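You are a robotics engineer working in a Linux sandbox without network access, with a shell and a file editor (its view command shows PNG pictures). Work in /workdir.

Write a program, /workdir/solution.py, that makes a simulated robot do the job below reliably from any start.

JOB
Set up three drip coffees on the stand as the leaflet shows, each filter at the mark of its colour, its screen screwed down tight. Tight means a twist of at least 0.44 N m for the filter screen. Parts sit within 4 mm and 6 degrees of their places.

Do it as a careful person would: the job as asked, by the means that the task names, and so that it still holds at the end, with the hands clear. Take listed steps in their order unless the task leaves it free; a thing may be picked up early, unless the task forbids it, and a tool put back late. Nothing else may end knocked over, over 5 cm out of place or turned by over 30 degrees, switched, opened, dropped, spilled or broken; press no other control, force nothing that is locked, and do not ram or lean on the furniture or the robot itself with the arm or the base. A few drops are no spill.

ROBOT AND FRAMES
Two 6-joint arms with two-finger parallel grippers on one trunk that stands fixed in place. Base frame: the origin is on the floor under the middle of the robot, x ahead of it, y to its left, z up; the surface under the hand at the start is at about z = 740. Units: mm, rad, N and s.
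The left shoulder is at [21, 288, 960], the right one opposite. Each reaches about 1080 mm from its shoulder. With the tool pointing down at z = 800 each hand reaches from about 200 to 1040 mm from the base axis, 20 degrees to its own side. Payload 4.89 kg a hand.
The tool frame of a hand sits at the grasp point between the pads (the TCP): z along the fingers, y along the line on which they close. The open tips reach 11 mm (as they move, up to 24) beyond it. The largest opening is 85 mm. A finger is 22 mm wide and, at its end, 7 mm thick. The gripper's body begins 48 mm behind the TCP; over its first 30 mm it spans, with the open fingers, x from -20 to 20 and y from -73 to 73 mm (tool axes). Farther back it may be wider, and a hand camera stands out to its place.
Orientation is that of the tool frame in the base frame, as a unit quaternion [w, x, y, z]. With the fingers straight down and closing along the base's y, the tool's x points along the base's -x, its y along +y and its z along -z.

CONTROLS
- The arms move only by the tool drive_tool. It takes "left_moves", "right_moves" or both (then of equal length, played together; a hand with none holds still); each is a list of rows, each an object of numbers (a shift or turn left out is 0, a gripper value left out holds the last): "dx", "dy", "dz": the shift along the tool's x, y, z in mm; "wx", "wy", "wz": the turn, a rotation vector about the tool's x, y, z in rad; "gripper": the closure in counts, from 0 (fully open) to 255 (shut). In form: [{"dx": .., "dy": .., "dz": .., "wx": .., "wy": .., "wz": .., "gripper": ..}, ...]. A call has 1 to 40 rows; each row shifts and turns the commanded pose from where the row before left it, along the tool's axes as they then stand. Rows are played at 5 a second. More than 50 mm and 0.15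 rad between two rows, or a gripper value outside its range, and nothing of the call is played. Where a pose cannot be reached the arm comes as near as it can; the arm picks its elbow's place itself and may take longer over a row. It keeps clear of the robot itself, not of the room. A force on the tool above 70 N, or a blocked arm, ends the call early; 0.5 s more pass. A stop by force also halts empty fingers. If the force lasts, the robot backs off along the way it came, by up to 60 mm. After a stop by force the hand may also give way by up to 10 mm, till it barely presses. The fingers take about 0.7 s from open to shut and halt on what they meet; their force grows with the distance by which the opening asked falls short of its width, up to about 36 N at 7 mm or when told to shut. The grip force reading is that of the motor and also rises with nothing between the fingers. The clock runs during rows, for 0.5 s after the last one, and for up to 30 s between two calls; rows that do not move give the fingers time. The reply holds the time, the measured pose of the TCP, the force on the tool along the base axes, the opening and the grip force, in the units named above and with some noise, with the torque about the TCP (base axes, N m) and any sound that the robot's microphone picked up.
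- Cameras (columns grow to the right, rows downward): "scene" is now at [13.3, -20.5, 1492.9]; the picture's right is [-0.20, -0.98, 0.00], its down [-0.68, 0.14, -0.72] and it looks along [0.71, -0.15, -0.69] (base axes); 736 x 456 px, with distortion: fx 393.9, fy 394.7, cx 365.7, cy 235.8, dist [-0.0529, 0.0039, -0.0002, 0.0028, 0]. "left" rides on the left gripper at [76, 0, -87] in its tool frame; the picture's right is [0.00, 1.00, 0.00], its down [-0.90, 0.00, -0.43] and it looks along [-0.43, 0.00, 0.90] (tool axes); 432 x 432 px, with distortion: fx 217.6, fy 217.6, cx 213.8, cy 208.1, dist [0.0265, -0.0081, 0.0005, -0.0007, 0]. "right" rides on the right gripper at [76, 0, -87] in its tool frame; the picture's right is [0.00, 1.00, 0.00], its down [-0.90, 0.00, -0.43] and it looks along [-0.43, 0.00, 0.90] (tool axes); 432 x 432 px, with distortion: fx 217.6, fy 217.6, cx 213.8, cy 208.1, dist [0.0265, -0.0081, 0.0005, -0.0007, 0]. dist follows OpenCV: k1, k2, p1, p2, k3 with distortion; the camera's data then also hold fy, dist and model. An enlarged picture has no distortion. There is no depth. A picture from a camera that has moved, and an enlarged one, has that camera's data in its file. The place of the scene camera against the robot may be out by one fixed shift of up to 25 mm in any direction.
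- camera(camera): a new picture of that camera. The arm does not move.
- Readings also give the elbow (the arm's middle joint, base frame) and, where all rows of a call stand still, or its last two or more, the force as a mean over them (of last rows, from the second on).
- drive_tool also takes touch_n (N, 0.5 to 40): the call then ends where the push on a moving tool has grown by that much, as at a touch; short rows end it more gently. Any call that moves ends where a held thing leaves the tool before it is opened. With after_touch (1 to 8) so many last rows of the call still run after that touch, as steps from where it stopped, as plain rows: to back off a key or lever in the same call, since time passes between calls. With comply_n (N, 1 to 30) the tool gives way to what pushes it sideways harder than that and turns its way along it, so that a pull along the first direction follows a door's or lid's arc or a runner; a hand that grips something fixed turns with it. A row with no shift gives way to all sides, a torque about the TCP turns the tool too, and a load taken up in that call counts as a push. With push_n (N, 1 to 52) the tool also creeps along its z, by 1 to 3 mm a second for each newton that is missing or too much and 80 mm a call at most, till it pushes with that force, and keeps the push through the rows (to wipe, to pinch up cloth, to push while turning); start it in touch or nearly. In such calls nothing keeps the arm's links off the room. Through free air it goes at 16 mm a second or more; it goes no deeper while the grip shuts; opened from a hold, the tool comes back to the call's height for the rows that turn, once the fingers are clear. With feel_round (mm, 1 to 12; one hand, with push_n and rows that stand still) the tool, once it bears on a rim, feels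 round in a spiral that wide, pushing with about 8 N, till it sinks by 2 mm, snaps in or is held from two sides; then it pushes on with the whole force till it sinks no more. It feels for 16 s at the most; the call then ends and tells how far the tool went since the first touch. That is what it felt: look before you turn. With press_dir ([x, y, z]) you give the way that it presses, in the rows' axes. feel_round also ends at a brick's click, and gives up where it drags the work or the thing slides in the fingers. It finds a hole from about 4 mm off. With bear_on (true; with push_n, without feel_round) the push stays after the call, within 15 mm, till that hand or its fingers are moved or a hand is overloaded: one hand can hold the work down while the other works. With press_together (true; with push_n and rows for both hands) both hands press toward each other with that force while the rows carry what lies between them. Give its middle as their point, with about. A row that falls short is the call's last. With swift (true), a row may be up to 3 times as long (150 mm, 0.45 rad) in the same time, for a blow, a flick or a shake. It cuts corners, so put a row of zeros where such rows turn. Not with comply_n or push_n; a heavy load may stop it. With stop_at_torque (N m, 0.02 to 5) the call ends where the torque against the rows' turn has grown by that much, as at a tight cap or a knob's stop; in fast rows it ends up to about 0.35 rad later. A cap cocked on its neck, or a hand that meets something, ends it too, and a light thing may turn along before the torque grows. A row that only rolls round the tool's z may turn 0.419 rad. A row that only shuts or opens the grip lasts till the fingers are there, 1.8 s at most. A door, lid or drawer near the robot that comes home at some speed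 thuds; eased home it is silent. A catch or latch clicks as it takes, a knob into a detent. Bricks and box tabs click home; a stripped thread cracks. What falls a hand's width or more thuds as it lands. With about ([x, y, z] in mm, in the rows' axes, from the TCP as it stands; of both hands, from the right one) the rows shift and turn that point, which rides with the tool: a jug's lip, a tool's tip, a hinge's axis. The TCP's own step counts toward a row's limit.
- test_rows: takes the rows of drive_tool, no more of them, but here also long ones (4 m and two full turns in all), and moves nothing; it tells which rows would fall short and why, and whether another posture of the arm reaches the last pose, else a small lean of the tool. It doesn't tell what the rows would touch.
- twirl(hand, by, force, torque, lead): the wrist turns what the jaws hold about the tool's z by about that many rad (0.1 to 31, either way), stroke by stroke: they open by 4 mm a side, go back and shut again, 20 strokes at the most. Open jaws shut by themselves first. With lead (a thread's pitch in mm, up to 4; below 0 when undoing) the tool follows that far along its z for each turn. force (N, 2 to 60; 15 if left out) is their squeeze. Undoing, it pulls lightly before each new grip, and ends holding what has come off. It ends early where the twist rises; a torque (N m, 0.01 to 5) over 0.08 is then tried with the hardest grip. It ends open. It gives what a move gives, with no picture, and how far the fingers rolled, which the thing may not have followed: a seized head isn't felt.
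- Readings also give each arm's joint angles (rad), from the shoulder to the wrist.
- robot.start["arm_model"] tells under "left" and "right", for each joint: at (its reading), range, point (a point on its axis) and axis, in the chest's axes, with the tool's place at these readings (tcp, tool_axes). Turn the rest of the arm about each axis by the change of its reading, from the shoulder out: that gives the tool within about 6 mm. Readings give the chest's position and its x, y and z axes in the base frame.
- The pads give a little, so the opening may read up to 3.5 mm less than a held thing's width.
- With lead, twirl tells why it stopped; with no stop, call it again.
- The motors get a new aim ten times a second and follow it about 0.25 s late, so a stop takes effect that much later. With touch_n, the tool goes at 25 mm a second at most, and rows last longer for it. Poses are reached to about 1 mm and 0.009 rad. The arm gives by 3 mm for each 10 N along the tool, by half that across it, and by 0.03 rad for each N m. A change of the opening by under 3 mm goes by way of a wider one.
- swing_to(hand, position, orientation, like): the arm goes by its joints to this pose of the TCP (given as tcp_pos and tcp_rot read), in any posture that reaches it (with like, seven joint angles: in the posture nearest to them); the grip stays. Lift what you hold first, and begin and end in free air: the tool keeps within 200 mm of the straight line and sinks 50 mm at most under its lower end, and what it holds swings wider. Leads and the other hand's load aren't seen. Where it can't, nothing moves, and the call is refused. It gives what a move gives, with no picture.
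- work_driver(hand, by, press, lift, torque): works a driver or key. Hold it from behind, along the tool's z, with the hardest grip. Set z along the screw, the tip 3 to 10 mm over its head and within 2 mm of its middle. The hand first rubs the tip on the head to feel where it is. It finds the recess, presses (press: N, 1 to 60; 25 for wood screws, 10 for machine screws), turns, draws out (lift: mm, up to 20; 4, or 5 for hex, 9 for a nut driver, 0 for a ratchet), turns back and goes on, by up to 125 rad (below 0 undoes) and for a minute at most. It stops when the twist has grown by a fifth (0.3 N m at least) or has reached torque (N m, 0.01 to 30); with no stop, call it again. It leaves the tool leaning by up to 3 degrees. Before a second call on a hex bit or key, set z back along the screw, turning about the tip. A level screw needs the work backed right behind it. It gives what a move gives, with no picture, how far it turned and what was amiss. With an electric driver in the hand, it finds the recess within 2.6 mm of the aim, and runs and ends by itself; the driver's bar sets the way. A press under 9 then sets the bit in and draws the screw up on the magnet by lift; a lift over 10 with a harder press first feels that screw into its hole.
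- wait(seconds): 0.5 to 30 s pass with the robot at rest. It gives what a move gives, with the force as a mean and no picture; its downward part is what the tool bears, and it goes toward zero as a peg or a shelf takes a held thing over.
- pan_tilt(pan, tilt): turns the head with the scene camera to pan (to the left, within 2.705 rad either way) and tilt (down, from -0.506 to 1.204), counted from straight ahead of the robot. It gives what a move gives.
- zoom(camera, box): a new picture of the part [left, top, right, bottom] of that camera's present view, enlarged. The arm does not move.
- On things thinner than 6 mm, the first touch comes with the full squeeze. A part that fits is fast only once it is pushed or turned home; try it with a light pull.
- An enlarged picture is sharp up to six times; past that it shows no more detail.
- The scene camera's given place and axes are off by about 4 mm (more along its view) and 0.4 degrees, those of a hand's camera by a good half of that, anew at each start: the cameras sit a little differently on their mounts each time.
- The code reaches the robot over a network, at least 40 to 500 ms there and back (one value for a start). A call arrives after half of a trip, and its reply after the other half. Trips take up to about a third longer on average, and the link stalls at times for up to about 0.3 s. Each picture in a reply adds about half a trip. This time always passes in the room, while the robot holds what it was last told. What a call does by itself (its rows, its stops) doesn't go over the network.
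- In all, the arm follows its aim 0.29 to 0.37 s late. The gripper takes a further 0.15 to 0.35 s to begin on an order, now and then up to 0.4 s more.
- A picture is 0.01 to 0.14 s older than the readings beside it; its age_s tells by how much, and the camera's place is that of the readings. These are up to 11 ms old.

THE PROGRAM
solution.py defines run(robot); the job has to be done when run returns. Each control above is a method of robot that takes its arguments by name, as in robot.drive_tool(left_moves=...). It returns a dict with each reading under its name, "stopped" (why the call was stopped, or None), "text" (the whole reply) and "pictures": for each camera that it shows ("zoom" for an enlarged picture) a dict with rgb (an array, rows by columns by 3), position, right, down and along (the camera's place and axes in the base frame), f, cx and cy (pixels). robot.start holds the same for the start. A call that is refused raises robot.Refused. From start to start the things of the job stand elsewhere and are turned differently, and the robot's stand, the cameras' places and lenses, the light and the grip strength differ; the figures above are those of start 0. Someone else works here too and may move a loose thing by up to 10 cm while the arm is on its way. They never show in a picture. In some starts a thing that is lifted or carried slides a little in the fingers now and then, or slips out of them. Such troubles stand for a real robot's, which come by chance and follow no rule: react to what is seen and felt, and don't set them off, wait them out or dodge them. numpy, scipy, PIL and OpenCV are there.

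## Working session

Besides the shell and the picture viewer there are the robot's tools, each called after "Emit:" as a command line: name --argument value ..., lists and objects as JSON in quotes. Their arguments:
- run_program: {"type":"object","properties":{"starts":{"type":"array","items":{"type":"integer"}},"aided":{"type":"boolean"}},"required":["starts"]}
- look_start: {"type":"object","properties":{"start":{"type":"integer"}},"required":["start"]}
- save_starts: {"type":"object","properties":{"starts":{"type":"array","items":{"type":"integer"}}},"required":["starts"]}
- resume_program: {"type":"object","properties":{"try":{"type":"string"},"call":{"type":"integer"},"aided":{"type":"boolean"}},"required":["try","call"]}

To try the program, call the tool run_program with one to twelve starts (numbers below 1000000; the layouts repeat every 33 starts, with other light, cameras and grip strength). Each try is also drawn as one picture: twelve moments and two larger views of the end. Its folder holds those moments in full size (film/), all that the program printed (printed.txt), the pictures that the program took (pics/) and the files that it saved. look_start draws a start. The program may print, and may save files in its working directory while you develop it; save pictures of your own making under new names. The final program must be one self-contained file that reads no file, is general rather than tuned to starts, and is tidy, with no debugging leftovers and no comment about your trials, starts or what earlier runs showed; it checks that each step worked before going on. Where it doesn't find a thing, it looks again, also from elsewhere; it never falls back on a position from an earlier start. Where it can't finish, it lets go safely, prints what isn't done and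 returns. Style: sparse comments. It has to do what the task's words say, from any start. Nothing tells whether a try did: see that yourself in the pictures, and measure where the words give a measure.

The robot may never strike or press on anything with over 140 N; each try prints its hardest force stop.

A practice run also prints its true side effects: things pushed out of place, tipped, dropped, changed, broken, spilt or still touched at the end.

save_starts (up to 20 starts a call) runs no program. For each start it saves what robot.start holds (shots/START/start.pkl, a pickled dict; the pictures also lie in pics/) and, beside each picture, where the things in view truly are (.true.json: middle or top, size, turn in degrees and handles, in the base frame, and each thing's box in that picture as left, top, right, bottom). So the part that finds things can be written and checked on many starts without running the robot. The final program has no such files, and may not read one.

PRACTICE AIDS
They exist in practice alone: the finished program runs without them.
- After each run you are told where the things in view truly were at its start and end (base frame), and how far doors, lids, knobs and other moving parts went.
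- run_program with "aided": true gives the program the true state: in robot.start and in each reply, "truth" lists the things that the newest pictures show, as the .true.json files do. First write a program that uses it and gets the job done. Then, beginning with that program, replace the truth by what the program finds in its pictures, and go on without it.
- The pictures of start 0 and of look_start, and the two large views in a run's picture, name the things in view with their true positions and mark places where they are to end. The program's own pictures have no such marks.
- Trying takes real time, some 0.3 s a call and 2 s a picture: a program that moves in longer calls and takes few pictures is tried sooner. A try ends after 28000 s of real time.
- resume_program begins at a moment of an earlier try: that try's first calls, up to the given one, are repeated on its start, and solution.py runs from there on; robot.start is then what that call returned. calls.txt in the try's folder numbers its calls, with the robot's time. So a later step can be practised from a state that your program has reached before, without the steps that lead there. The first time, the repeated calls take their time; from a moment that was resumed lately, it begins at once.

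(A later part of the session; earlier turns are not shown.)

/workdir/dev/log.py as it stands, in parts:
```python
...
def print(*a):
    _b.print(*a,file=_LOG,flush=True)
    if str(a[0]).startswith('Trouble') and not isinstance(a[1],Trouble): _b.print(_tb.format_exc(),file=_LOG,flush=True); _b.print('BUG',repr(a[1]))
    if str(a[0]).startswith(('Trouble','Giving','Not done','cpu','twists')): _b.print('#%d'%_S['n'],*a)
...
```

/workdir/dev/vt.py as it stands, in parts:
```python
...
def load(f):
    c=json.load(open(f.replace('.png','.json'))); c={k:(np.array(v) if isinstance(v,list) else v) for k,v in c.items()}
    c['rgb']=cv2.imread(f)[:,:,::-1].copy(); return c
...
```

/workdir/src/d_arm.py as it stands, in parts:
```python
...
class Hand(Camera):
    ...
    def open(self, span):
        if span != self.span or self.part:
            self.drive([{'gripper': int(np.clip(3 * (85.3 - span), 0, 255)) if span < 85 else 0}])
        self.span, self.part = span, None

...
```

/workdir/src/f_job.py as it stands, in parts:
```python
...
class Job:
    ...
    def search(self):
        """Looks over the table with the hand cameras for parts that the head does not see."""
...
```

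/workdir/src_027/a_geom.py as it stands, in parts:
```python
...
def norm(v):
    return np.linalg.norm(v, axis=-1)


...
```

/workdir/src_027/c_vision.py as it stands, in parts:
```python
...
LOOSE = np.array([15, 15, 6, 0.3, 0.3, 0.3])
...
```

```bash
cd /workdir && cat dev/off.py; cat dev/log.py; cat runs/027_start31/printed.txt; ls runs/026_start34; sed -n 290,315p src/d_arm.py
```

```text
"""Offsets of each part from its well's axis, true and as estimated."""
import sys,re,glob; import numpy as np
np.set_printoptions(suppress=True,precision=1,linewidth=220,floatmode='fixed',sign=' ')
vec=lambda s:np.array([float(x) for x in s.split()])
rows=[];est=[]
for f in sys.argv[1:]:
    W={}; well=None
    for l in open(f):
        m=re.search(r'PLACE (.*?) \[(.*)\] (\w+) head',l)
        if m: carried=m[1].split()[-1]; well=m[3]
        if 'REVIEW' in l or 'PICK' in l: well=None
        if well in(None,'None'): continue
        m=re.search(r'#\d+ stand \[(.*?)\] truth d=\[(.*?)\]',l)
        if m:
            s=vec(m[1]); d=vec(m[2]); x=(int(well)-1)*94; W.setdefault(well,{})['sd']=d[:2]
        m=re.match(r'\s+#(\d+) refine STANDING (.*?) (-?\d\.\d\d) \[(.*?)\] moved \[(.*?)\] tilt (\S+) truth d=\[(.*?)\]',l)
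        if m:
            n=m[2].split()[-1]; e=vec(m[4])[:2]; key=n if n==carried else n+'@'+carried
            W[well][key]=(e,e-vec(m[7])[:2])
            if key=='glass': W[well]['axis']=e-vec(m[5])[:2]
    for w,D in sorted(W.items()):
        K=['glass','saucer','cup','cup@lid','lid']
        if all(k in D for k in K):
            t=np.array([D[k][1]-(D['axis']-D['sd']) for k in K]); e=np.array([D[k][0]-D['axis'] for k in K]); rows.append(t); est.append(e)
            print(f.split('/')[1],w,'true',*t,'|',np.linalg.norm(t,axis=1))
R=np.array(rows); print('rms true',np.sqrt((R**2).sum(-1).mean(0)),'max',np.linalg.norm(R,axis=-1).max(0),'steps',np.sqrt((np.diff(R,axis=1)**2).sum(-1).mean(0)))
R=np.array(est); print('rms est',np.sqrt((R**2).sum(-1).mean(0)),'max',np.linalg.norm(R,axis=-1).max(0),'steps',np.sqrt((np.diff(R,axis=1)**2).sum(-1).mean(0)))


# ---- dev logging
import time as _t, pickle as _pk, traceback as _tb, sys as _sys
_T0=_t.time()
import builtins as _b
_LOG=open('log.txt','w')
_S={'n':0,'t':0}
def print(*a):
    _b.print(*a,file=_LOG,flush=True)
    if str(a[0]).startswith('Trouble') and not isinstance(a[1],Trouble): _b.print(_tb.format_exc(),file=_LOG,flush=True); _b.print('BUG',repr(a[1]))
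    if str(a[0]).startswith(('Trouble','Giving','Not done','cpu','twists')): _b.print('#%d'%_S['n'],*a)
def _now(): return '%5.0f/%4.0f #%d'%(_S['t'],_t.time()-_T0,_S['n'])
_TRUTH={}
def _near(name,p):
    T=[t for t in _TRUTH.get('last') or [] if name in t['name']]
    if not T or p is None: return ''
    t=min(T,key=lambda t:norm(np.array(t['centre'])-p[:3]))
    return 'truth d=%s tilt %s'%(np.round(p[:3]-t['centre'],1),t['tilt'])
class _Spy:
    def __init__(s,robot): s._r=robot; s.start=robot.start; s.Refused=robot.Refused
    def __getattr__(s,name):
        def call(**kw):
            r=getattr(s._r,name)(**kw); _S['n']+=1; _S['t']=r.get('t',_S['t'])
            if r.get('truth'): _TRUTH['last']=r['truth']; _TRUTH['n']=_S['n']
            if name=='drive_tool':
                ex=[l for l in r['text'].split('\n') if not l.startswith(('t:','left','right','chest','head','stopped'))]
                ex=[l for l in ex if not l.startswith(('hardest press','stops so far'))]
                if ex: print('    #%d'%_S['n'],str(ex)[:260])
                if r['stopped'] and 'as much as was asked' not in r['stopped']: print('    #%d STOP'%_S['n'],r['stopped'][:160])
            return r
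        return call
def _wrap(cls,name,before=None,after=None):
    f=getattr(cls,name) if cls else globals()[name]
    def g(*a,**k):
        if before: before(*a,**k)
        r=f(*a,**k)
        if after: after(r,*a,**k)
        return r
    if cls: setattr(cls,name,staticmethod(g) if isinstance(cls.__dict__.get(name),staticmethod) else g)
    else: globals()[name]=g
_r=lambda v,n=1:np.round(v,n)+0
_SP=lambda s:[k for k in('STANDING','LOOSE','LEVEL') if globals()[k] is s][0]
_wrap(None,'refine',after=lambda r,P,part,pose,spread:print('  #%d refine'%_S['n'],_SP(spread),part,'%.2f'%r[0],_r(r[1][:3]),'moved',_r(r[1][:3]-pose[:3]),'tilt %.1f'%np.degrees(norm(r[1][3:5])),_near(part.shape.name,r[1])))
_wrap(Job,'locate',after=lambda r,j,c,kind,pose:print('  #%d locate'%_S['n'],c.name,kind[0].name,kind[1],'from',_r(pose[:3],0),'%.2f'%r[0],r[1] is not None and (_r(r[1][:3]).tolist(),'tilt %.0f'%np.degrees(norm(r[1][3:]))),_near(kind[0].name,r[1])))
_wrap(Job,'seated',after=lambda r,*a:r or print('  NOT SEATED'))
_wrap(Hand,'swing_home',after=lambda r,h:print('  SWING',h.side,h.read('tcp_pos'),h.read('joint angles'),h.readings['stopped']))
_wrap(None,'find_held',after=lambda r,P,part,pose,*a:print('  #%d refine HELD'%_S['n'],part,'%.2f'%r[0],_r(r[1][:3]),'moved',_r(r[1][:3]-pose[:3]),'tilt %.1f'%np.degrees(norm(r[1][3:5])),_near(part.shape.name,r[1])))
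_wrap(Job,'inspect',after=lambda r,h:print('    held',_r(h.held[0]),_r(np.degrees(h.held[1])),'open',h.read('opening')))
_wrap(Job,'pick',before=lambda j,h,part,g,hd:print(_now(),'PICK',part,_r(part.pose[:3],0),h.side,'head %.0f lean %.0f'%(np.degrees(hd),np.degrees(g.lean)),'broad'*bool(g.broad)),after=lambda r,*a:r or print('  replan'))
_wrap(Job,'place',before=lambda j,h,hd,goal,well=None:print(_now(),'PLACE',h.part,_r(goal[:3]),well,'head %.0f'%np.degrees(hd)))
_wrap(Job,'carry',before=lambda j,part,plans,goal,well=None:print(_now(),'carry',part,'cost %.1f'%plans[0][0],well))
_wrap(Job,'tighten',before=lambda j,w:print(_now(),'TIGHTEN',w),after=lambda r,j,w:print('  twist',j.twists))
_wrap(Job,'bring_stand',before=lambda j:print(_now(),'BRING',_r(j.room.stand,2)))
_wrap(None,'stand_move',after=lambda r,room,limit,skip=():print('  stand_move',limit,None if r is None else _r(r-room.stand,2),[str(p) for p in skip]))
for _n in ('make_way','put_right','set_aside','search','review','leave'): _wrap(Job,_n,before=lambda j,*a,_n=_n:print(_now(),_n.upper()))
_wrap(Job,'sight_stand',after=lambda r,j,*a:print('  #%d stand'%_S['n'],_r(j.room.stand,2),_near('stand',j.room.stand)))
_wrap(Hand,'feel',after=lambda r,h,p,*a,**k:print('    #%d feel'%_S['n'],h.side,r,'short',_r(h.position-p),'F',h.read('ft_force')))
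_wrap(Hand,'close',after=lambda r,h,w:print('    close',h.side,w,r,h.read('opening')))
_wrap(Hand,'aim',after=lambda r,h,point,target,way=None:print('    aim',_r((target-h.position-h.rotation@point)[:2],2)))
def _room(r,j):
    R=j.room; print(_now(),'stand',_r(R.stand[[0,1,5]],2),R.marks,'table',_r(R.table[[0,1,5]],2),'leaflet',_r(R.leaflet[[0,1,5]],2).tolist(),'boards',[_r(b[[0,1,5]],2).tolist() for b in R.boards],'missing',[(s.name,c) for s,c in j.missing()],'mount',_r(j.head.mount[:3]))
    print('  truth',[(t['name'],t['centre'],t['tilt']) for t in _TRUTH.get('last') or [] if t['tilt']>12 or t['centre'][2]<700])
    if j.begun: print('  loose',[(str(p),_r(p.pose[:3],0).tolist(),round(np.degrees(norm(p.pose[3:])))) for p in R.loose()])
_wrap(Job,'survey',after=_room)
_wrap(None,'calibrate',after=lambda r,pictures,stand:print('  mount',_r(r[0][:3],2),_r(np.degrees(r[0][3:]),2),'stand',_r(r[1][:2],2),_r(np.degrees(r[1][5]),2),len(pictures),_near('stand',r[1])))
def _dump(r,j):
    _room(r,j); R=j.room; _S['d']=_S.get('d',-1)+1
    _pk.dump(dict(stand=R.stand,table=R.table,leaflet=R.leaflet,boards=R.boards,marks=R.marks,parts=[(p.shape.name,p.colour,p.pose,p.well) for p in R.parts],mounts={s:h.mount for s,h in j.hands.items()},head=j.head.mount),open('room%s.pkl'%(_S['d'] or ''),'wb'))
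_wrap(Job,'look_round',after=_dump)
def _sp(p,room,*a,**k):
    if p and _sys._getframe(2).f_code.co_name=='tighten': print('  screwing',round(p[0],1),p[1],'holder z',_r(p[3][1][:,2],2),_r(np.degrees(p[4]),0),round(np.degrees(p[5])))
_wrap(None,'screwing_plan',after=_sp)
def _yaws(h):
    return [(t['name'][-3:],t['yaw']) for t in _TRUTH.get('last') or [] if t['name'][-3:] in('een','cup') and norm(np.array(t['centre'][:2])-h.position[:2])<15],_TRUTH.get('n')
def _tw(r,h,rows,**o):
    if 'stop_at_torque' in o or _sys._getframe(2).f_code.co_name=='wrench': print('    #%d tw'%_S['n'],bool(r),h.read('wrist_torque')[2],h.readings[('left' if h.side=='right' else 'right')+'_wrist_torque'][2],h.read('ft_force'),h.read('tcp_pos'),h.read('opening'),'hd %.0f'%np.degrees(np.arctan2(h.rotation[1,0],h.rotation[0,0])),_yaws(h))
_wrap(Hand,'drive',after=_tw)
_wrap(Job,'report',after=lambda r,j:print('twists',[_r(np.array(v),2).tolist() for v in j.twists]))
_run=run
def run(robot):
    import resource
    _run(_Spy(robot))
    print('cpu %.0f s, real %.0f s, robot %.0f s, peak %.0f MB'%(_t.process_time(),_t.time()-_T0,_S['t'],resource.getrusage(0).ru_maxrss/1e3))
Well 1 is set up, its screen tightened with 0.58 N m.
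Well 2 is set up, its screen tightened with 0.60 N m.
Well 3 is set up, its screen tightened with 0.59 N m.
calls.txt
film
film.png
log.txt
pics
printed.txt
room.pkl
solution.py
        super().__init__(robot, 'scene')
        self.pictures = []

    def place(self):
        return self.pictures[0].eye, self.pictures[0].axes

    def overview(self):
        """The whole table, then its thirds."""
        self.robot.pan_tilt(pan=0.0, tilt=0.72)
        self.pictures = [self.enlarge(np.array(slopes), width) for slopes, width in (
            ((0.07, -0.04), 0.452), ((-0.26, 0), 0.217), ((0.08, 0), 0.217), ((0.42, 0), 0.217))]
        return self.pictures

    def correct(self, shift):
        """Takes note that the camera is so far from where it is said to be."""
        self.mount[:3] += shift @ self.place()[1]
        for picture in self.pictures:
            picture.remount(self.mount)


class Hand(Camera):
    def __init__(self, robot, side, readings):
        super().__init__(robot, side)
        self.side, self.readings = side, readings
        self.span, self.part, self.grip, self.held = 85.0, None, None, None
        self.home = list(self.read('joint angles'))
```

View /workdir/runs/027_start31/film.png

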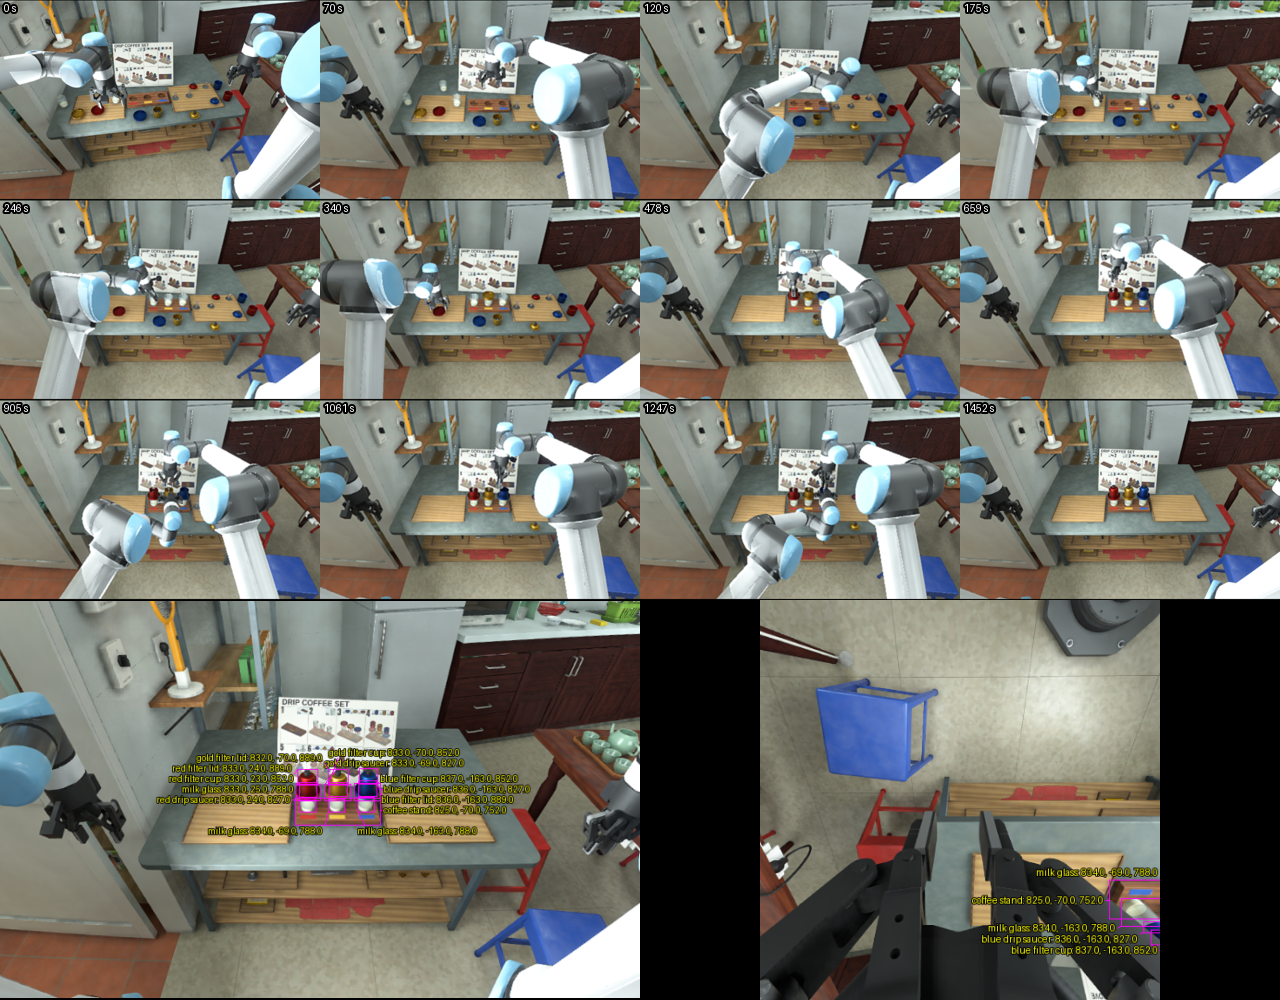

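```bash
cd /workdir && python3 dev/off.py runs/026_start*/log.txt runs/025_start*/log.txt | cut -c1-170
```

```text
026_start34 0 true [ 0.0 -0.6] [-1.0 -0.6] [-1.0 -0.6] [-1.0 -0.6] [-1.0 -0.6] | [ 0.6  1.2  1.2  1.2  1.2]
026_start34 1 true [-1.1 -0.3] [-0.1 -0.3] [-2.1 -0.3] [-3.1  0.7] [-2.1 -0.3] | [ 1.1  0.3  2.1  3.2  2.1]
026_start34 2 true [-0.1 -0.1] [-1.1 -0.1] [-0.1 -0.1] [-0.1 -0.1] [-1.1 -0.1] | [ 0.1  1.1  0.1  0.1  1.1]
026_start36 0 true [ 1.0  0.0] [ 0.0 -1.0] [ 0.0  1.0] [ 0.0 -1.0] [ 0.0  0.0] | [ 1.0  1.0  1.0  1.0  0.0]
026_start36 1 true [ 0.0  0.0] [ 0.0 -1.0] [ 0.0  0.0] [ 1.0 -1.0] [ 1.0  0.0] | [ 0.0  1.0  0.0  1.4  1.0]
026_start36 2 true [ 1.4  0.0] [ 0.4 -1.0] [-0.6  1.0] [-0.6  0.0] [ 1.4 -1.0] | [ 1.4  1.1  1.2  0.6  1.7]
026_start37 0 true [-0.6  0.0] [ 0.4  1.0] [ 1.4 -1.0] [ 2.4 -1.0] [ 1.4 -1.0] | [ 0.6  1.1  1.7  2.6  1.7]
026_start37 1 true [ 0.0  1.0] [-1.0  0.0] [-2.0  1.0] [-2.0  1.0] [-2.0  0.0] | [ 1.0  1.0  2.2  2.2  2.0]
026_start37 2 true [ 0.1  0.0] [ 1.1 -1.0] [ 0.1  1.0] [-0.9  1.0] [ 0.1 -1.0] | [ 0.1  1.5  1.0  1.3  1.0]
026_start38 0 true [-0.2 -0.1] [-0.2  0.9] [ 1.8 -0.1] [-0.2 -0.1] [-0.2  2.9] | [ 0.2  0.9  1.8  0.2  2.9]
026_start38 1 true [-0.2  1.0] [-0.2  2.0] [ 0.8  1.0] [-1.2  0.0] [ 2.8  1.0] | [ 1.0  2.0  1.3  1.2  3.0]
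026_start38 2 true [-0.3  1.1] [-0.3  1.1] [ 0.7  1.1] [ 0.7 -0.9] [-0.3  0.1] | [ 1.1  1.1  1.3  1.1  0.3]
026_start39 0 true [-0.8 -1.0] [-0.8  0.0] [ 0.2  1.0] [ 1.2  0.0] [ 0.2  0.0] | [ 1.3  0.8  1.0  1.2  0.2]
026_start39 1 true [ 0.1  1.0] [ 0.1  0.0] [ 0.1  2.0] [ 0.1  0.0] [ 0.1  0.0] | [ 1.0  0.1  2.0  0.1  0.1]
026_start39 2 true [ 0.8 -0.9] [ 0.8  0.1] [ 1.8 -1.9] [ 2.8  1.1] [ 1.8  1.1] | [ 1.2  0.8  2.6  3.0  2.1]
026_start41 0 true [ 0.1  1.0] [ 0.1  0.0] [ 0.1  2.0] [-0.9 -1.0] [ 0.1  1.0] | [ 1.0  0.1  2.0  1.3  1.0]
026_start41 1 true [ 0.0  0.0] [-1.0  1.0] [ 0.0  2.0] [-1.0  0.0] [-1.0  1.0] | [ 0.0  1.4  2.0  1.0  1.4]
026_start41 2 true [ 0.2  0.1] [ 1.2  1.1] [ 1.2  1.1] [ 1.2  2.1] [ 0.2  0.1] | [ 0.2  1.6  1.6  2.4  0.2]
026_start45 0 true [-0.4 -0.1] [-1.4  0.9] [ 0.6 -1.1] [ 1.6 -2.1] [ 0.6 -1.1] | [ 0.4  1.7  1.3  2.6  1.3]
026_start45 1 true [ 1.1 -0.3] [ 1.1 -0.3] [ 0.1 -0.3] [ 1.1 -1.3] [ 0.1 -1.3] | [ 1.1  1.1  0.3  1.7  1.3]
026_start45 2 true [-0.5 -1.4] [-0.5 -0.4] [-0.5 -1.4] [ 0.5 -1.4] [-0.5 -2.4] | [ 1.5  0.6  1.5  1.5  2.5]
026_start47 0 true [-0.1  0.0] [-1.1  0.0] [-0.1 -2.0] [-0.1  1.0] [-0.1  0.0] | [ 0.1  1.1  2.0  1.0  0.1]
026_start47 1 true [ 0.0  0.1] [-1.0  0.1] [ 0.0  0.1] [ 0.0 -0.9] [ 1.0 -0.9] | [ 0.1  1.0  0.1  0.9  1.3]
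026_start47 2 true [ 0.3  0.0] [-0.7  0.0] [ 0.3  0.0] [ 0.3  0.0] [ 0.3  0.0] | [ 0.3  0.7  0.3  0.3  0.3]
026_start48 0 true [ 0.6 -1.0] [-0.4 -1.0] [-1.4  0.0] [-1.4  0.0] [-0.4  0.0] | [ 1.2  1.1  1.4  1.4  0.4]
026_start48 1 true [-0.0 -0.9] [-1.0  0.1] [-1.0 -0.9] [-0.0  1.1] [-0.0  2.1] | [ 0.9  1.0  1.3  1.1  2.1]
026_start48 2 true [ 1.4  0.1] [ 0.4  2.1] [-0.6  1.1] [-0.6  0.1] [-0.6  1.1] | [ 1.4  2.1  1.3  0.6  1.3]
026_start50 0 true [ 0.1  1.0] [ 0.1  0.0] [-0.9  0.0] [ 0.1 -1.0] [-0.9 -2.0] | [ 1.0  0.1  0.9  1.0  2.2]
026_start50 1 true [ 0.1 -1.0] [-0.9  0.0] [-0.9  0.0] [-0.9 -3.0] [-0.9 -1.0] | [ 1.0  0.9  0.9  3.1  1.3]
026_start50 2 true [ 0.0  0.0] [-1.0  0.0] [-1.0 -2.0] [-1.0 -2.0] [ 0.0 -2.0] | [ 0.0  1.0  2.2  2.2  2.0]
026_start52 0 true [-0.1  0.0] [-0.1 -1.0] [-1.1  0.0] [-0.1 -1.0] [-0.1  1.0] | [ 0.1  1.0  1.1  1.0  1.0]
026_start52 1 true [ 1.0 -0.0] [ 0.0 -1.0] [ 0.0 -1.0] [ 0.0 -1.0] [-1.0 -1.0] | [ 1.0  1.0  1.0  1.0  1.4]
026_start52 2 true [ 0.2 -1.0] [-0.8 -1.0] [-1.8  1.0] [-0.8  0.0] [ 0.2  0.0] | [ 1.0  1.3  2.1  0.8  0.2]
025_start11 0 true [-0.4  0.0] [ 0.6  1.0] [-0.4  0.0] [-0.4 -1.0] [ 0.6 -1.0] | [ 0.4  1.2  0.4  1.1  1.2]
025_start11 1 true [-0.1 -0.1] [-0.1  0.9] [ 1.9 -1.1] [ 1.9 -0.1] [ 0.9  0.9] | [ 0.1  0.9  2.2  1.9  1.3]
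025_start11 2 true [ 0.6  1.0] [-0.4 -0.0] [ 0.6 -0.0] [ 0.6 -0.0] [ 0.6 -0.0] | [ 1.2  0.4  0.6  0.6  0.6]
025_start13 0 true [ 1.4 -0.8] [ 1.4  0.2] [ 1.4  0.2] [ 0.4  0.2] [-1.6  0.2] | [ 1.6  1.4  1.4  0.4  1.6]
025_start13 1 true [ 0.5 -0.1] [ 0.5 -1.1] [ 1.5 -1.1] [ 1.5 -0.1] [ 0.5 -1.1] | [ 0.5  1.2  1.9  1.5  1.2]
025_start13 2 true [ 0.9  0.0] [ 0.9  0.0] [-0.1  1.0] [ 0.9  0.0] [ 0.9  0.0] | [ 0.9  0.9  1.0  0.9  0.9]
025_start3 0 true [-0.5 -1.0] [-1.5  0.0] [-1.5  1.0] [-0.5  1.0] [-0.5  0.0] | [ 1.1  1.5  1.8  1.1  0.5]
025_start3 1 true [ 0.0  0.0] [-1.0  0.0] [ 0.0  1.0] [ 0.0  1.0] [-1.0  0.0] | [ 0.0  1.0  1.0  1.0  1.0]
025_start3 2 true [ 0.7 -1.0] [-1.3 -1.0] [-1.3  0.0] [-0.3  0.0] [-0.3  0.0] | [ 1.2  1.6  1.3  0.3  0.3]
025_start33 0 true [-0.9  0.4] [-0.9  0.4] [-0.9  1.4] [-0.9  0.4] [ 0.1  1.4] | [ 1.0  1.0  1.7  1.0  1.4]
025_start33 1 true [ 0.4  1.1] [-0.6  1.1] [-1.6  2.1] [-2.6  2.1] [-1.6  2.1] | [ 1.2  1.3  2.6  3.3  2.6]
025_start33 2 true [-0.4 -1.2] [-0.4 -0.2] [-0.4  0.8] [-0.4 -0.2] [-0.4 -0.2] | [ 1.3  0.4  0.9  0.4  0.4]
025_start35 0 true [ 0.6 -1.0] [ 0.6 -1.0] [ 0.6 -1.0] [ 1.6  0.0] [ 1.6  0.0] | [ 1.2  1.2  1.2  1.6  1.6]
025_start35 1 true [ 1.1  0.1] [ 1.1  0.1] [ 1.1  1.1] [ 1.1  1.1] [ 1.1  1.1] | [ 1.1  1.1  1.6  1.6  1.6]
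025_start35 2 true [ 0.3  0.0] [-0.7  0.0] [ 1.3 -1.0] [ 2.3 -2.0] [ 1.3 -2.0] | [ 0.3  0.7  1.6  3.0  2.4]
025_start4 0 true [ 0.1  0.1] [ 0.1  0.1] [ 1.1  1.1] [ 1.1  1.1] [ 0.1  0.1] | [ 0.1  0.1  1.6  1.6  0.1]
025_start4 1 true [ 0.0  1.0] [ 1.0  1.0] [-1.0  1.0] [ 0.0 -1.0] [ 1.0  0.0] | [ 1.0  1.4  1.4  1.0  1.0]
025_start4 2 true [ 0.0  0.1] [ 0.0  1.1] [ 0.0 -0.9] [ 1.0 -1.9] [ 1.0  0.1] | [ 0.1  1.1  0.9  2.1  1.0]
025_start40 0 true [-0.8  1.1] [ 0.2  0.1] [ 0.2  0.1] [ 1.2 -0.9] [ 2.2  0.1] | [ 1.4  0.2  0.2  1.5  2.2]
025_start40 1 true [-1.0  0.0] [-1.0  0.0] [ 0.0 -1.0] [ 2.0 -1.0] [ 3.0  0.0] | [ 1.0  1.0  1.0  2.2  3.0]
025_start40 2 true [-0.1  0.1] [ 0.9  0.1] [-0.1 -0.9] [ 0.9 -0.9] [-0.1  0.1] | [ 0.1  0.9  0.9  1.3  0.1]
025_start43 0 true [-0.4 -0.1] [-1.4 -0.1] [-0.4  0.9] [-0.4  0.9] [-0.4  1.9] | [ 0.4  1.4  1.0  1.0  1.9]
025_start43 2 true [ 0.8  0.0] [ 1.8  0.0] [ 0.8  1.0] [ 0.8  0.0] [ 1.8  1.0] | [ 0.8  1.8  1.3  0.8  2.1]
025_start5 0 true [-0.1  0.6] [-0.1 -0.4] [-0.1  0.6] [ 1.9  0.6] [ 1.9  1.6] | [ 0.6  0.4  0.6  2.0  2.5]
025_start5 1 true [-0.2  0.0] [-0.2  1.0] [ 1.8  0.0] [ 2.8  1.0] [ 2.8  2.0] | [ 0.2  1.0  1.8  3.0  3.4]
025_start5 2 true [-0.2  0.4] [-0.2 -0.6] [ 0.8  0.4] [ 0.8  2.4] [ 0.8  1.4] | [ 0.4  0.6  0.9  2.5  1.6]
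025_start6 0 true [-0.6 -0.0] [-0.6 -0.0] [ 1.4 -0.0] [ 1.4  1.0] [ 1.4 -0.0] | [ 0.6  0.6  1.4  1.7  1.4]
025_start6 1 true [-0.1  1.0] [-0.1  0.0] [-0.1 -1.0] [ 0.9 -1.0] [ 0.9 -1.0] | [ 1.0  0.1  1.0  1.3  1.3]
025_start6 2 true [-0.4  0.0] [-0.4  0.0] [ 0.6 -2.0] [ 0.6 -2.0] [ 0.6  0.0] | [ 0.4  0.4  2.1  2.1  0.6]
025_start8 0 true [ 0.2 -1.0] [-0.8  0.0] [ 0.2  1.0] [-0.8  1.0] [ 0.2 -1.0] | [ 1.0  0.8  1.0  1.3  1.0]
025_start8 1 true [ 0.0  0.0] [-1.0 -1.0] [ 0.0  0.0] [-1.0  0.0] [ 0.0  0.0] | [ 0.0  1.4  0.0  1.0  0.0]
025_start8 2 true [-0.3  1.0] [ 0.7  0.0] [ 0.7 -1.0] [-0.3 -1.0] [-0.3 -1.0] | [ 1.0  0.7  1.2  1.0  1.0]
025_start9 0 true [-0.3 -0.0] [-1.3 -0.0] [-1.3 -0.0] [-1.3 -1.0] [-1.3 -0.0] | [ 0.3  1.3  1.3  1.6  1.3]
025_start9 1 true [-0.1 -1.0] [-1.1 -1.0] [-0.1 -0.0] [ 1.9 -1.0] [-0.1 -0.0] | [ 1.0  1.5  0.1  2.1  0.1]
025_start9 2 true [ 0.0 -0.0] [-1.0 -0.0] [-1.0  1.0] [-2.0  2.0] [-2.0  1.0] | [ 0.0  1.0  1.4  2.8  2.2]
rms true [ 0.9  1.1  1.4  1.7  1.5] max [ 1.6  2.1  2.6  3.3  3.4] steps [ 1.1  1.5  1.5  1.4]
rms est [ 0.7  0.8  1.1  1.8  1.4] max [ 1.6  1.7  2.6  4.6  4.0] steps [ 0.9  1.2  1.4  1.2]
```

```bash
cd /workdir && cat dev/reach.py; grep -h "Trouble" runs/02[3-7]_start*/printed.txt | sed 's/^#[0-9]* //; s/red \|gold \|blue //' | sort | uniq -c | sort -rn; grep -n "TIGHTEN 1" -A75 runs/026_start34/log.txt | cut -c1-200 | head -130
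```

```text
import sys; sys.path.insert(0,'/workdir/dev')
from mock import *
r=load_room('runs/026_start51/room1.pkl')
print([(str(p),np.round(p.pose[:3])) for p in r.parts if p.shape is GLASS], r.table)
r.parts=[]; r.boards=[]
for shape in STEPS:
  for side,y in (('left',295),):
    out=[]
    for lean in (30,45,52,58,64,70,76,82,88):
        g=Grip(shape,np.radians(lean),False); best=0; gp=0; hd=0
        for x in range(1000,1300,2):
            pose=pose_of(np.array([x,y,TABLE+shape.height/2]))
            p,R=g.taking(pose,np.radians(np.arange(-40,41,2.5)))
            sp,roll,gap=r.judge(side,p,R,hand_balls(g.opening))
            if sp.max()>3: best=x; gp=gap[np.argmax(sp)]; hd=np.arange(-40,41,2.5)[np.argmax(sp)]
        out.append('%d:%d(gap %.0f,h %d)'%(lean,best,gp,hd))
    print(shape.name,*out)
     16 Trouble: the fingers missed the cup
     10 Trouble: the left hand was stopped
      9 Trouble: no free way for the left hand
      7 Trouble: there is no room to move the screen
      7 Trouble: there is no room to move the glass
      7 Trouble: there is no room or reach to move the glass
      7 Trouble: a lid is missing
      4 Trouble: the right hand was stopped on its way
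      3 Trouble: the stand is not where it was
      3 Trouble: the left arm does not get to the cup
      2 Trouble: the right arm does not get to the cup
      2 Trouble: the fingers missed the lid
      2 Trouble: index 0 is out of bounds for axis 0 with size 0
      1 Trouble: the screen does not go home
      1 Trouble: the right hand did not get there
      1 Trouble: the lid slipped out
      1 Trouble: the lid may not sit right
      1 Trouble: the glass is not where it was
      1 Trouble: the fingers missed the screen
      1 Trouble: the fingers missed the saucer
      1 Trouble: the cup is not where it was
      1 Trouble: the cup does not sit right
      1 Trouble: stopped in row 9 (right hand): the held thing left the tool; the commanded pose is now the measuone
      1 Trouble: stopped in row 8 (left hand): the held thing left the tool; the commanded pose is now the measuone
      1 Trouble: stopped in row 7 (right hand): the held thing left the tool; the commanded pose is now the measuone
      1 Trouble: stopped in row 18 (right hand): the held thing left the tool; the commanded pose is now the measuone
      1 Trouble: stopped in row 13 (right hand): the held thing left the tool; the commanded pose is now the measuone
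      1 Trouble: a saucer is missing
274:  709/1369 #415 TIGHTEN 1
275-  screwing 11.6 right holder z [ 0.72 -0.65 -0.24] [   6. -324.] -184
276-    aim [ 31.25 -27.9 ]
277-    #420 feel left False short [-0.7  1.1 -0.6] F [-0.3, -0.5, -0.1]
278-    close left 56 True 54.9
279-    aim [ 0.49 -0.39]
280-    close right 16 True 15.6
281-    #430 tw False 0.08 -0.04 [0.7, 0.9, 4.2] [779.8, -73.3, 900.3] 15.6 hd 45 ([('cup', -82.0), ('een', -119.0)], 430)
282-    aim [-0.17 -0.12]
283-    close right 16 True 16.4
284-    #437 tw False 0.04 -0.03 [-1.9, -0.1, 5.0] [781.0, -72.7, 898.5] 16.4 hd 45 ([('cup', -82.0), ('een', -81.0)], 437)
285-    aim [ 0.75 -0.26]
286-    close right 16 True 16.1
287-    #447 tw False 0.05 -0.06 [0.3, 0.4, 5.0] [779.6, -73.6, 897.2] 16.1 hd 45 ([('cup', -82.0), ('een', -41.0)], 447)
288-    aim [-0.08  0.34]
289-    close right 16 True 15.4
290-    #453 STOP stopped in row 12 (right hand): the torque grew by the amount asked; the commanded pose is now the measured one
291-    #453 tw True -0.12 0.14 [0.3, -0.6, 0.0] [780.2, -73.2, 896.4] 15.4 hd -97 ([('cup', -82.0), ('een', -140.0)], 453)
292-    aim [0.2  0.28]
293-    #457 feel right True short [0.9 0.5 4.1] F [0.1, 0.0, 0.4]
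294-    close right 16 True 15.0
295-    #459 tw False 0.04 -0.02 [-2.6, -2.2, 13.2] [781.0, -72.8, 871.6] 15.0 hd 176 ([('cup', -82.0), ('een', -141.0)], 459)
296-    #460 tw False 0.0 0.03 [-4.9, -3.0, 26.3] [781.2, -72.6, 871.4] 15.3 hd 176 ([('cup', -82.0), ('een', -141.0)], 460)
297-    #461 tw False -0.02 0.04 [-7.9, -4.5, 38.8] [781.4, -72.3, 871.3] 15.3 hd 176 ([('cup', -82.0), ('een', -141.0)], 461)
298-    #462 tw False 0.3 -0.14 [-10.3, -5.0, 47.8] [781.5, -72.3, 871.1] 15.3 hd 173 ([('cup', -82.0), ('een', -143.0)], 462)
299-    #463 tw False 0.34 -0.27 [-10.5, -3.2, 52.9] [781.5, -72.5, 871.0] 15.3 hd 170 ([('cup', -82.0), ('een', -146.0)], 463)
300-    #464 tw False 0.42 -0.3 [-9.9, -5.6, 57.4] [781.6, -72.4, 871.0] 15.3 hd 166 ([('cup', -83.0), ('een', -149.0)], 464)
301-    #465 tw False 0.44 -0.38 [-10.2, -3.5, 58.7] [781.7, -72.5, 870.9] 15.3 hd 163 ([('cup', -83.0), ('een', -151.0)], 465)
302-    #466 tw False 0.49 -0.38 [-12.0, -5.3, 59.0] [782.2, -72.5, 870.8] 15.3 hd 160 ([('cup', -83.0), ('een', -154.0)], 466)
303-    #467 tw False 0.46 -0.41 [-11.4, -6.7, 60.7] [782.3, -72.5, 870.8] 15.8 hd 156 ([('cup', -83.0), ('een', -155.0)], 467)
304-    #468 tw False 0.56 -0.39 [-9.0, -6.1, 60.9] [782.3, -72.6, 870.8] 15.8 hd 153 ([('cup', -83.0), ('een', -158.0)], 468)
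305-    #469 tw False 0.54 -0.36 [-11.0, -6.5, 60.4] [782.5, -72.6, 870.8] 15.8 hd 149 ([('cup', -83.0), ('een', -161.0)], 469)
306-    #470 tw False 0.52 -0.36 [-8.0, -7.3, 62.4] [782.5, -72.7, 870.8] 15.9 hd 146 ([('cup', -84.0), ('een', -161.0)], 470)
307-    #471 tw False 0.55 -0.39 [-8.8, -7.2, 62.4] [782.5, -73.3, 870.7] 15.9 hd 143 ([('cup', -84.0), ('een', -162.0)], 471)
308-    #472 tw False 0.52 -0.32 [-8.3, -5.4, 62.0] [782.7, -73.4, 870.7] 16.3 hd 139 ([('cup', -85.0), ('een', -162.0)], 472)
309-    #473 tw False 0.42 -0.33 [-9.8, -8.4, 62.7] [783.0, -73.7, 870.7] 16.3 hd 135 ([('cup', -85.0), ('een', -162.0)], 473)
310-    #474 tw False 0.42 -0.33 [-8.9, -9.0, 60.6] [782.9, -73.8, 870.9] 16.1 hd 132 ([('cup', -85.0), ('een', -163.0)], 474)
311-    #475 tw False 0.43 -0.35 [-8.5, -9.3, 62.6] [782.9, -74.0, 870.9] 16.1 hd 129 ([('cup', -85.0), ('een', -163.0)], 475)
312-    #476 tw False 0.49 -0.33 [-7.9, -10.3, 63.0] [782.8, -74.3, 870.9] 16.1 hd 125 ([('cup', -86.0), ('een', -163.0)], 476)
313-    #477 tw False 0.51 -0.34 [-8.7, -10.8, 61.5] [782.8, -74.7, 870.7] 16.1 hd 122 ([('cup', -86.0), ('een', -163.0)], 477)
314-    #478 tw False 0.56 -0.37 [-9.4, -12.7, 61.5] [782.7, -74.9, 870.7] 16.1 hd 118 ([('cup', -86.0), ('een', -164.0)], 478)
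315-    #479 tw False 0.59 -0.4 [-11.1, -12.1, 61.9] [782.8, -75.6, 870.8] 16.3 hd 115 ([('cup', -86.0), ('een', -164.0)], 479)
316-    #480 tw False 0.55 -0.38 [-11.0, -14.6, 61.3] [782.6, -75.8, 870.7] 16.8 hd 112 ([('cup', -87.0), ('een', -164.0)], 480)
317-    #481 tw False 0.53 -0.4 [-11.5, -14.0, 61.5] [782.6, -76.1, 870.6] 16.9 hd 108 ([('cup', -87.0), ('een', -164.0)], 481)
318-    #482 tw False 0.62 -0.45 [-12.7, -14.4, 60.5] [782.3, -76.3, 870.6] 16.9 hd 105 ([('cup', -87.0), ('een', -164.0)], 482)
319-    #483 tw False 0.66 -0.42 [-12.0, -15.1, 62.3] [782.1, -76.6, 870.6] 16.9 hd 101 ([('cup', -87.0), ('een', -165.0)], 483)
320-  twist ([], [np.float64(0.6033333333333334)], [np.float64(0.62)])
321-  844/1737 #493 carry screen cost 3.5 0
322-  844/1737 #493 PICK screen [ 859. -385.  767.] right head 300 lean 0 
323-  #497 refine LOOSE screen 0.90 [ 858.6 -382.5  769.1] moved [ 0.  -0.4  1.1] tilt 0.5 truth d=[0.6 0.5 0.1] tilt 0
324-  #497 refine LEVEL screen 0.89 [ 858.6 -382.6  769.2] moved [ 0.  -0.1  0.1] tilt 0.3 truth d=[0.6 0.4 0.2] tilt 0
325-    #499 feel right False short [ 0.  -1.2 -0.7] F [-0.1, -0.5, 0.0]
326-    close right 16 True 16.2
327-  860/1756 #501 PLACE screen [ 719.  -142.9  871. ] 0 head 315
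328-  #503 refine HELD screen 0.81 [ 690.1 -114.6  934.1] moved [ 0.2 -0.1  0.1] tilt 0.4 truth d=[ 0.1 -0.6  0.1] tilt 0
329-    held [-0.6  0.  33.8] [ -0.4   0.5 -57.3] open 16.2
330-  #504 refine STANDING red cup 0.93 [ 718.5 -143.1  852.2] moved [-0.4 -0.2  0.2] tilt 0.2 truth d=[ 0.5 -1.1  0.2] tilt 0
331-  #504 refine LOOSE red cup 0.93 [ 718.7 -143.3  852.6] moved [-0.3 -0.4  0.6] tilt 0.6 truth d=[ 0.7 -1.3  0.6] tilt 0
332-  #506 refine HELD screen 0.83 [ 718.8 -142.8  914. ] moved [ 0.2 -0.2  0.2] tilt 1.0 truth d=[ 0.8 -0.8  0. ] tilt 1
333-    held [-0.4  0.  33.7] [  0.    0.5 -57.3] open 16.2
334-    aim [0.16 0.08]
335-    #508 feel right False short [-0.6  0.1  0.4] F [0.2, 0.4, -0.2]
336-    aim [-0.24 -0.12]
337-    #510 feel right True short [-0.4 -0.4  5.3] F [0.2, 0.7, 0.5]
338-  878/1788 #512 TIGHTEN 0
339-  screwing 10.4 right holder z [ 0.95 -0.2  -0.24] [  -7. -337.] -177
340-    aim [42.28 -8.87]
341-    #521 feel left False short [-0.1  0.6 -0.5] F [0.1, 0.0, -0.4]
342-    close left 56 True 55.4
343-    aim [-0.84  0.26]
344-    close right 16 True 15.9
345-    #531 tw False 0.08 -0.09 [0.0, 0.5, 4.6] [719.1, -142.2, 900.7] 15.9 hd 32 ([('cup', 110.0), ('een', -35.0)], 531)
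346-    aim [-0.31  0.24]
347-    close right 16 True 16.0
348-    #541 tw False 0.03 -0.04 [-0.2, 0.1, 5.4] [718.7, -142.4, 898.6] 16.0 hd 32 ([('cup', 110.0), ('een', 4.0)], 541)
349-    aim [ 0.01 -0.22]
```

```bash
cd /workdir && export OMP_NUM_THREADS=1 OPENBLAS_NUM_THREADS=1 && python3 - <<'E'
import re,glob,pickle,numpy as np
vec=lambda s:np.array([float(x) for x in s.split()])
B=[np.array([60,420]),np.array([60,-420])]
for f in sorted(glob.glob('runs/02[3-6]_start*/log.txt')):
    d=f[:-7]
    try: R=pickle.load(open(d+'room.pkl','rb'))
    except Exception: continue
    far=[(n,round(min(np.linalg.norm(p[:2]-b) for b in B))) for n,c,p,w in R['parts']]
    far=[x for x in far if x[1]>990]
    out=[];k=0;cur=None
    for l in open(f):
        m=re.search(r'PICK (.*?) \[(.*?)\]',l)
        if m: cur=(m[1],vec(m[2])); k+=1; continue
        if cur and 'replan' in l: out.append((k,cur[0],'replan')); cur=None
        m=re.match(r'\s+#\d+ refine LOOSE (.*?) \S+ \[(.*?)\]',l)
        if m and cur:
            e=np.linalg.norm(vec(m[2])[:2]-cur[1][:2])
            if e>18: out.append((k,cur[0],round(e)))
        if 'PLACE' in l: cur=None
    print(d[5:],far,out)
E
```

```text
023_start10/ [] []
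023_start13/ [('lid', 1014)] []
023_start16/ [('glass', 996)] [(4, 'blue saucer', 'replan')]
023_start2/ [('glass', 1015), ('cup', 1020)] []
023_start5/ [] [(18, 'screen', 'replan')]
023_start7/ [('cup', 997), ('cup', 999)] []
024_start0/ [('cup', 1028)] [(6, 'red saucer', 'replan'), (7, 'red saucer', 'replan')]
024_start1/ [('cup', 1007)] []
024_start10/ [] []
024_start12/ [] []
024_start14/ [] []
024_start15/ [('cup', 1060)] []
024_start16/ [('glass', 996)] [(2, 'glass', 'replan')]
024_start17/ [('glass', 1045), ('saucer', 1015)] [(6, 'gold saucer', 'replan')]
024_start18/ [('glass', 1062)] [(4, 'glass', 'replan')]
024_start19/ [] [(5, 'red saucer', 'replan')]
024_start2/ [('glass', 1016), ('cup', 1020)] []
024_start7/ [('cup', 996), ('cup', 999)] []
025_start11/ [] [(7, 'red cup', 444), (7, 'red cup', 360), (7, 'red cup', 281)]
025_start13/ [('lid', 1014)] []
025_start3/ [] []
025_start33/ [('cup', 1029)] []
025_start35/ [('glass', 1013), ('cup', 1025)] []
025_start4/ [] []
025_start40/ [('cup', 996), ('cup', 1000)] [(3, 'glass', 111), (3, 'glass', 123)]
025_start43/ [] [(14, 'gold lid', 445)]
025_start5/ [] []
025_start6/ [] []
025_start8/ [] [(5, 'gold saucer', 228), (5, 'gold saucer', 179), (5, 'gold saucer', 170)]
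025_start9/ [] []
026_start34/ [('cup', 1011)] []
026_start36/ [] [(1, 'glass', 'replan'), (11, 'blue cup', 'replan')]
026_start37/ [] []
026_start38/ [] []
026_start39/ [] [(6, 'blue saucer', 420), (6, 'blue saucer', 510), (6, 'blue saucer', 603), (9, 'red saucer', 'replan'), (10, 'red saucer', 24)]
026_start41/ [] []
026_start45/ [] []
026_start47/ [] [(4, 'red saucer', 'replan'), (7, 'blue saucer', 333), (7, 'blue saucer', 423), (7, 'blue saucer', 514)]
026_start48/ [('cup', 1059)] [(10, 'screen', 435), (10, 'screen', 341), (10, 'screen', 248)]
026_start50/ [('glass', 1046), ('saucer', 1016)] []
026_start51/ [('glass', 1063)] [(4, 'glass', 'replan')]
026_start52/ [] [(10, 'blue cup', 'replan')]
```

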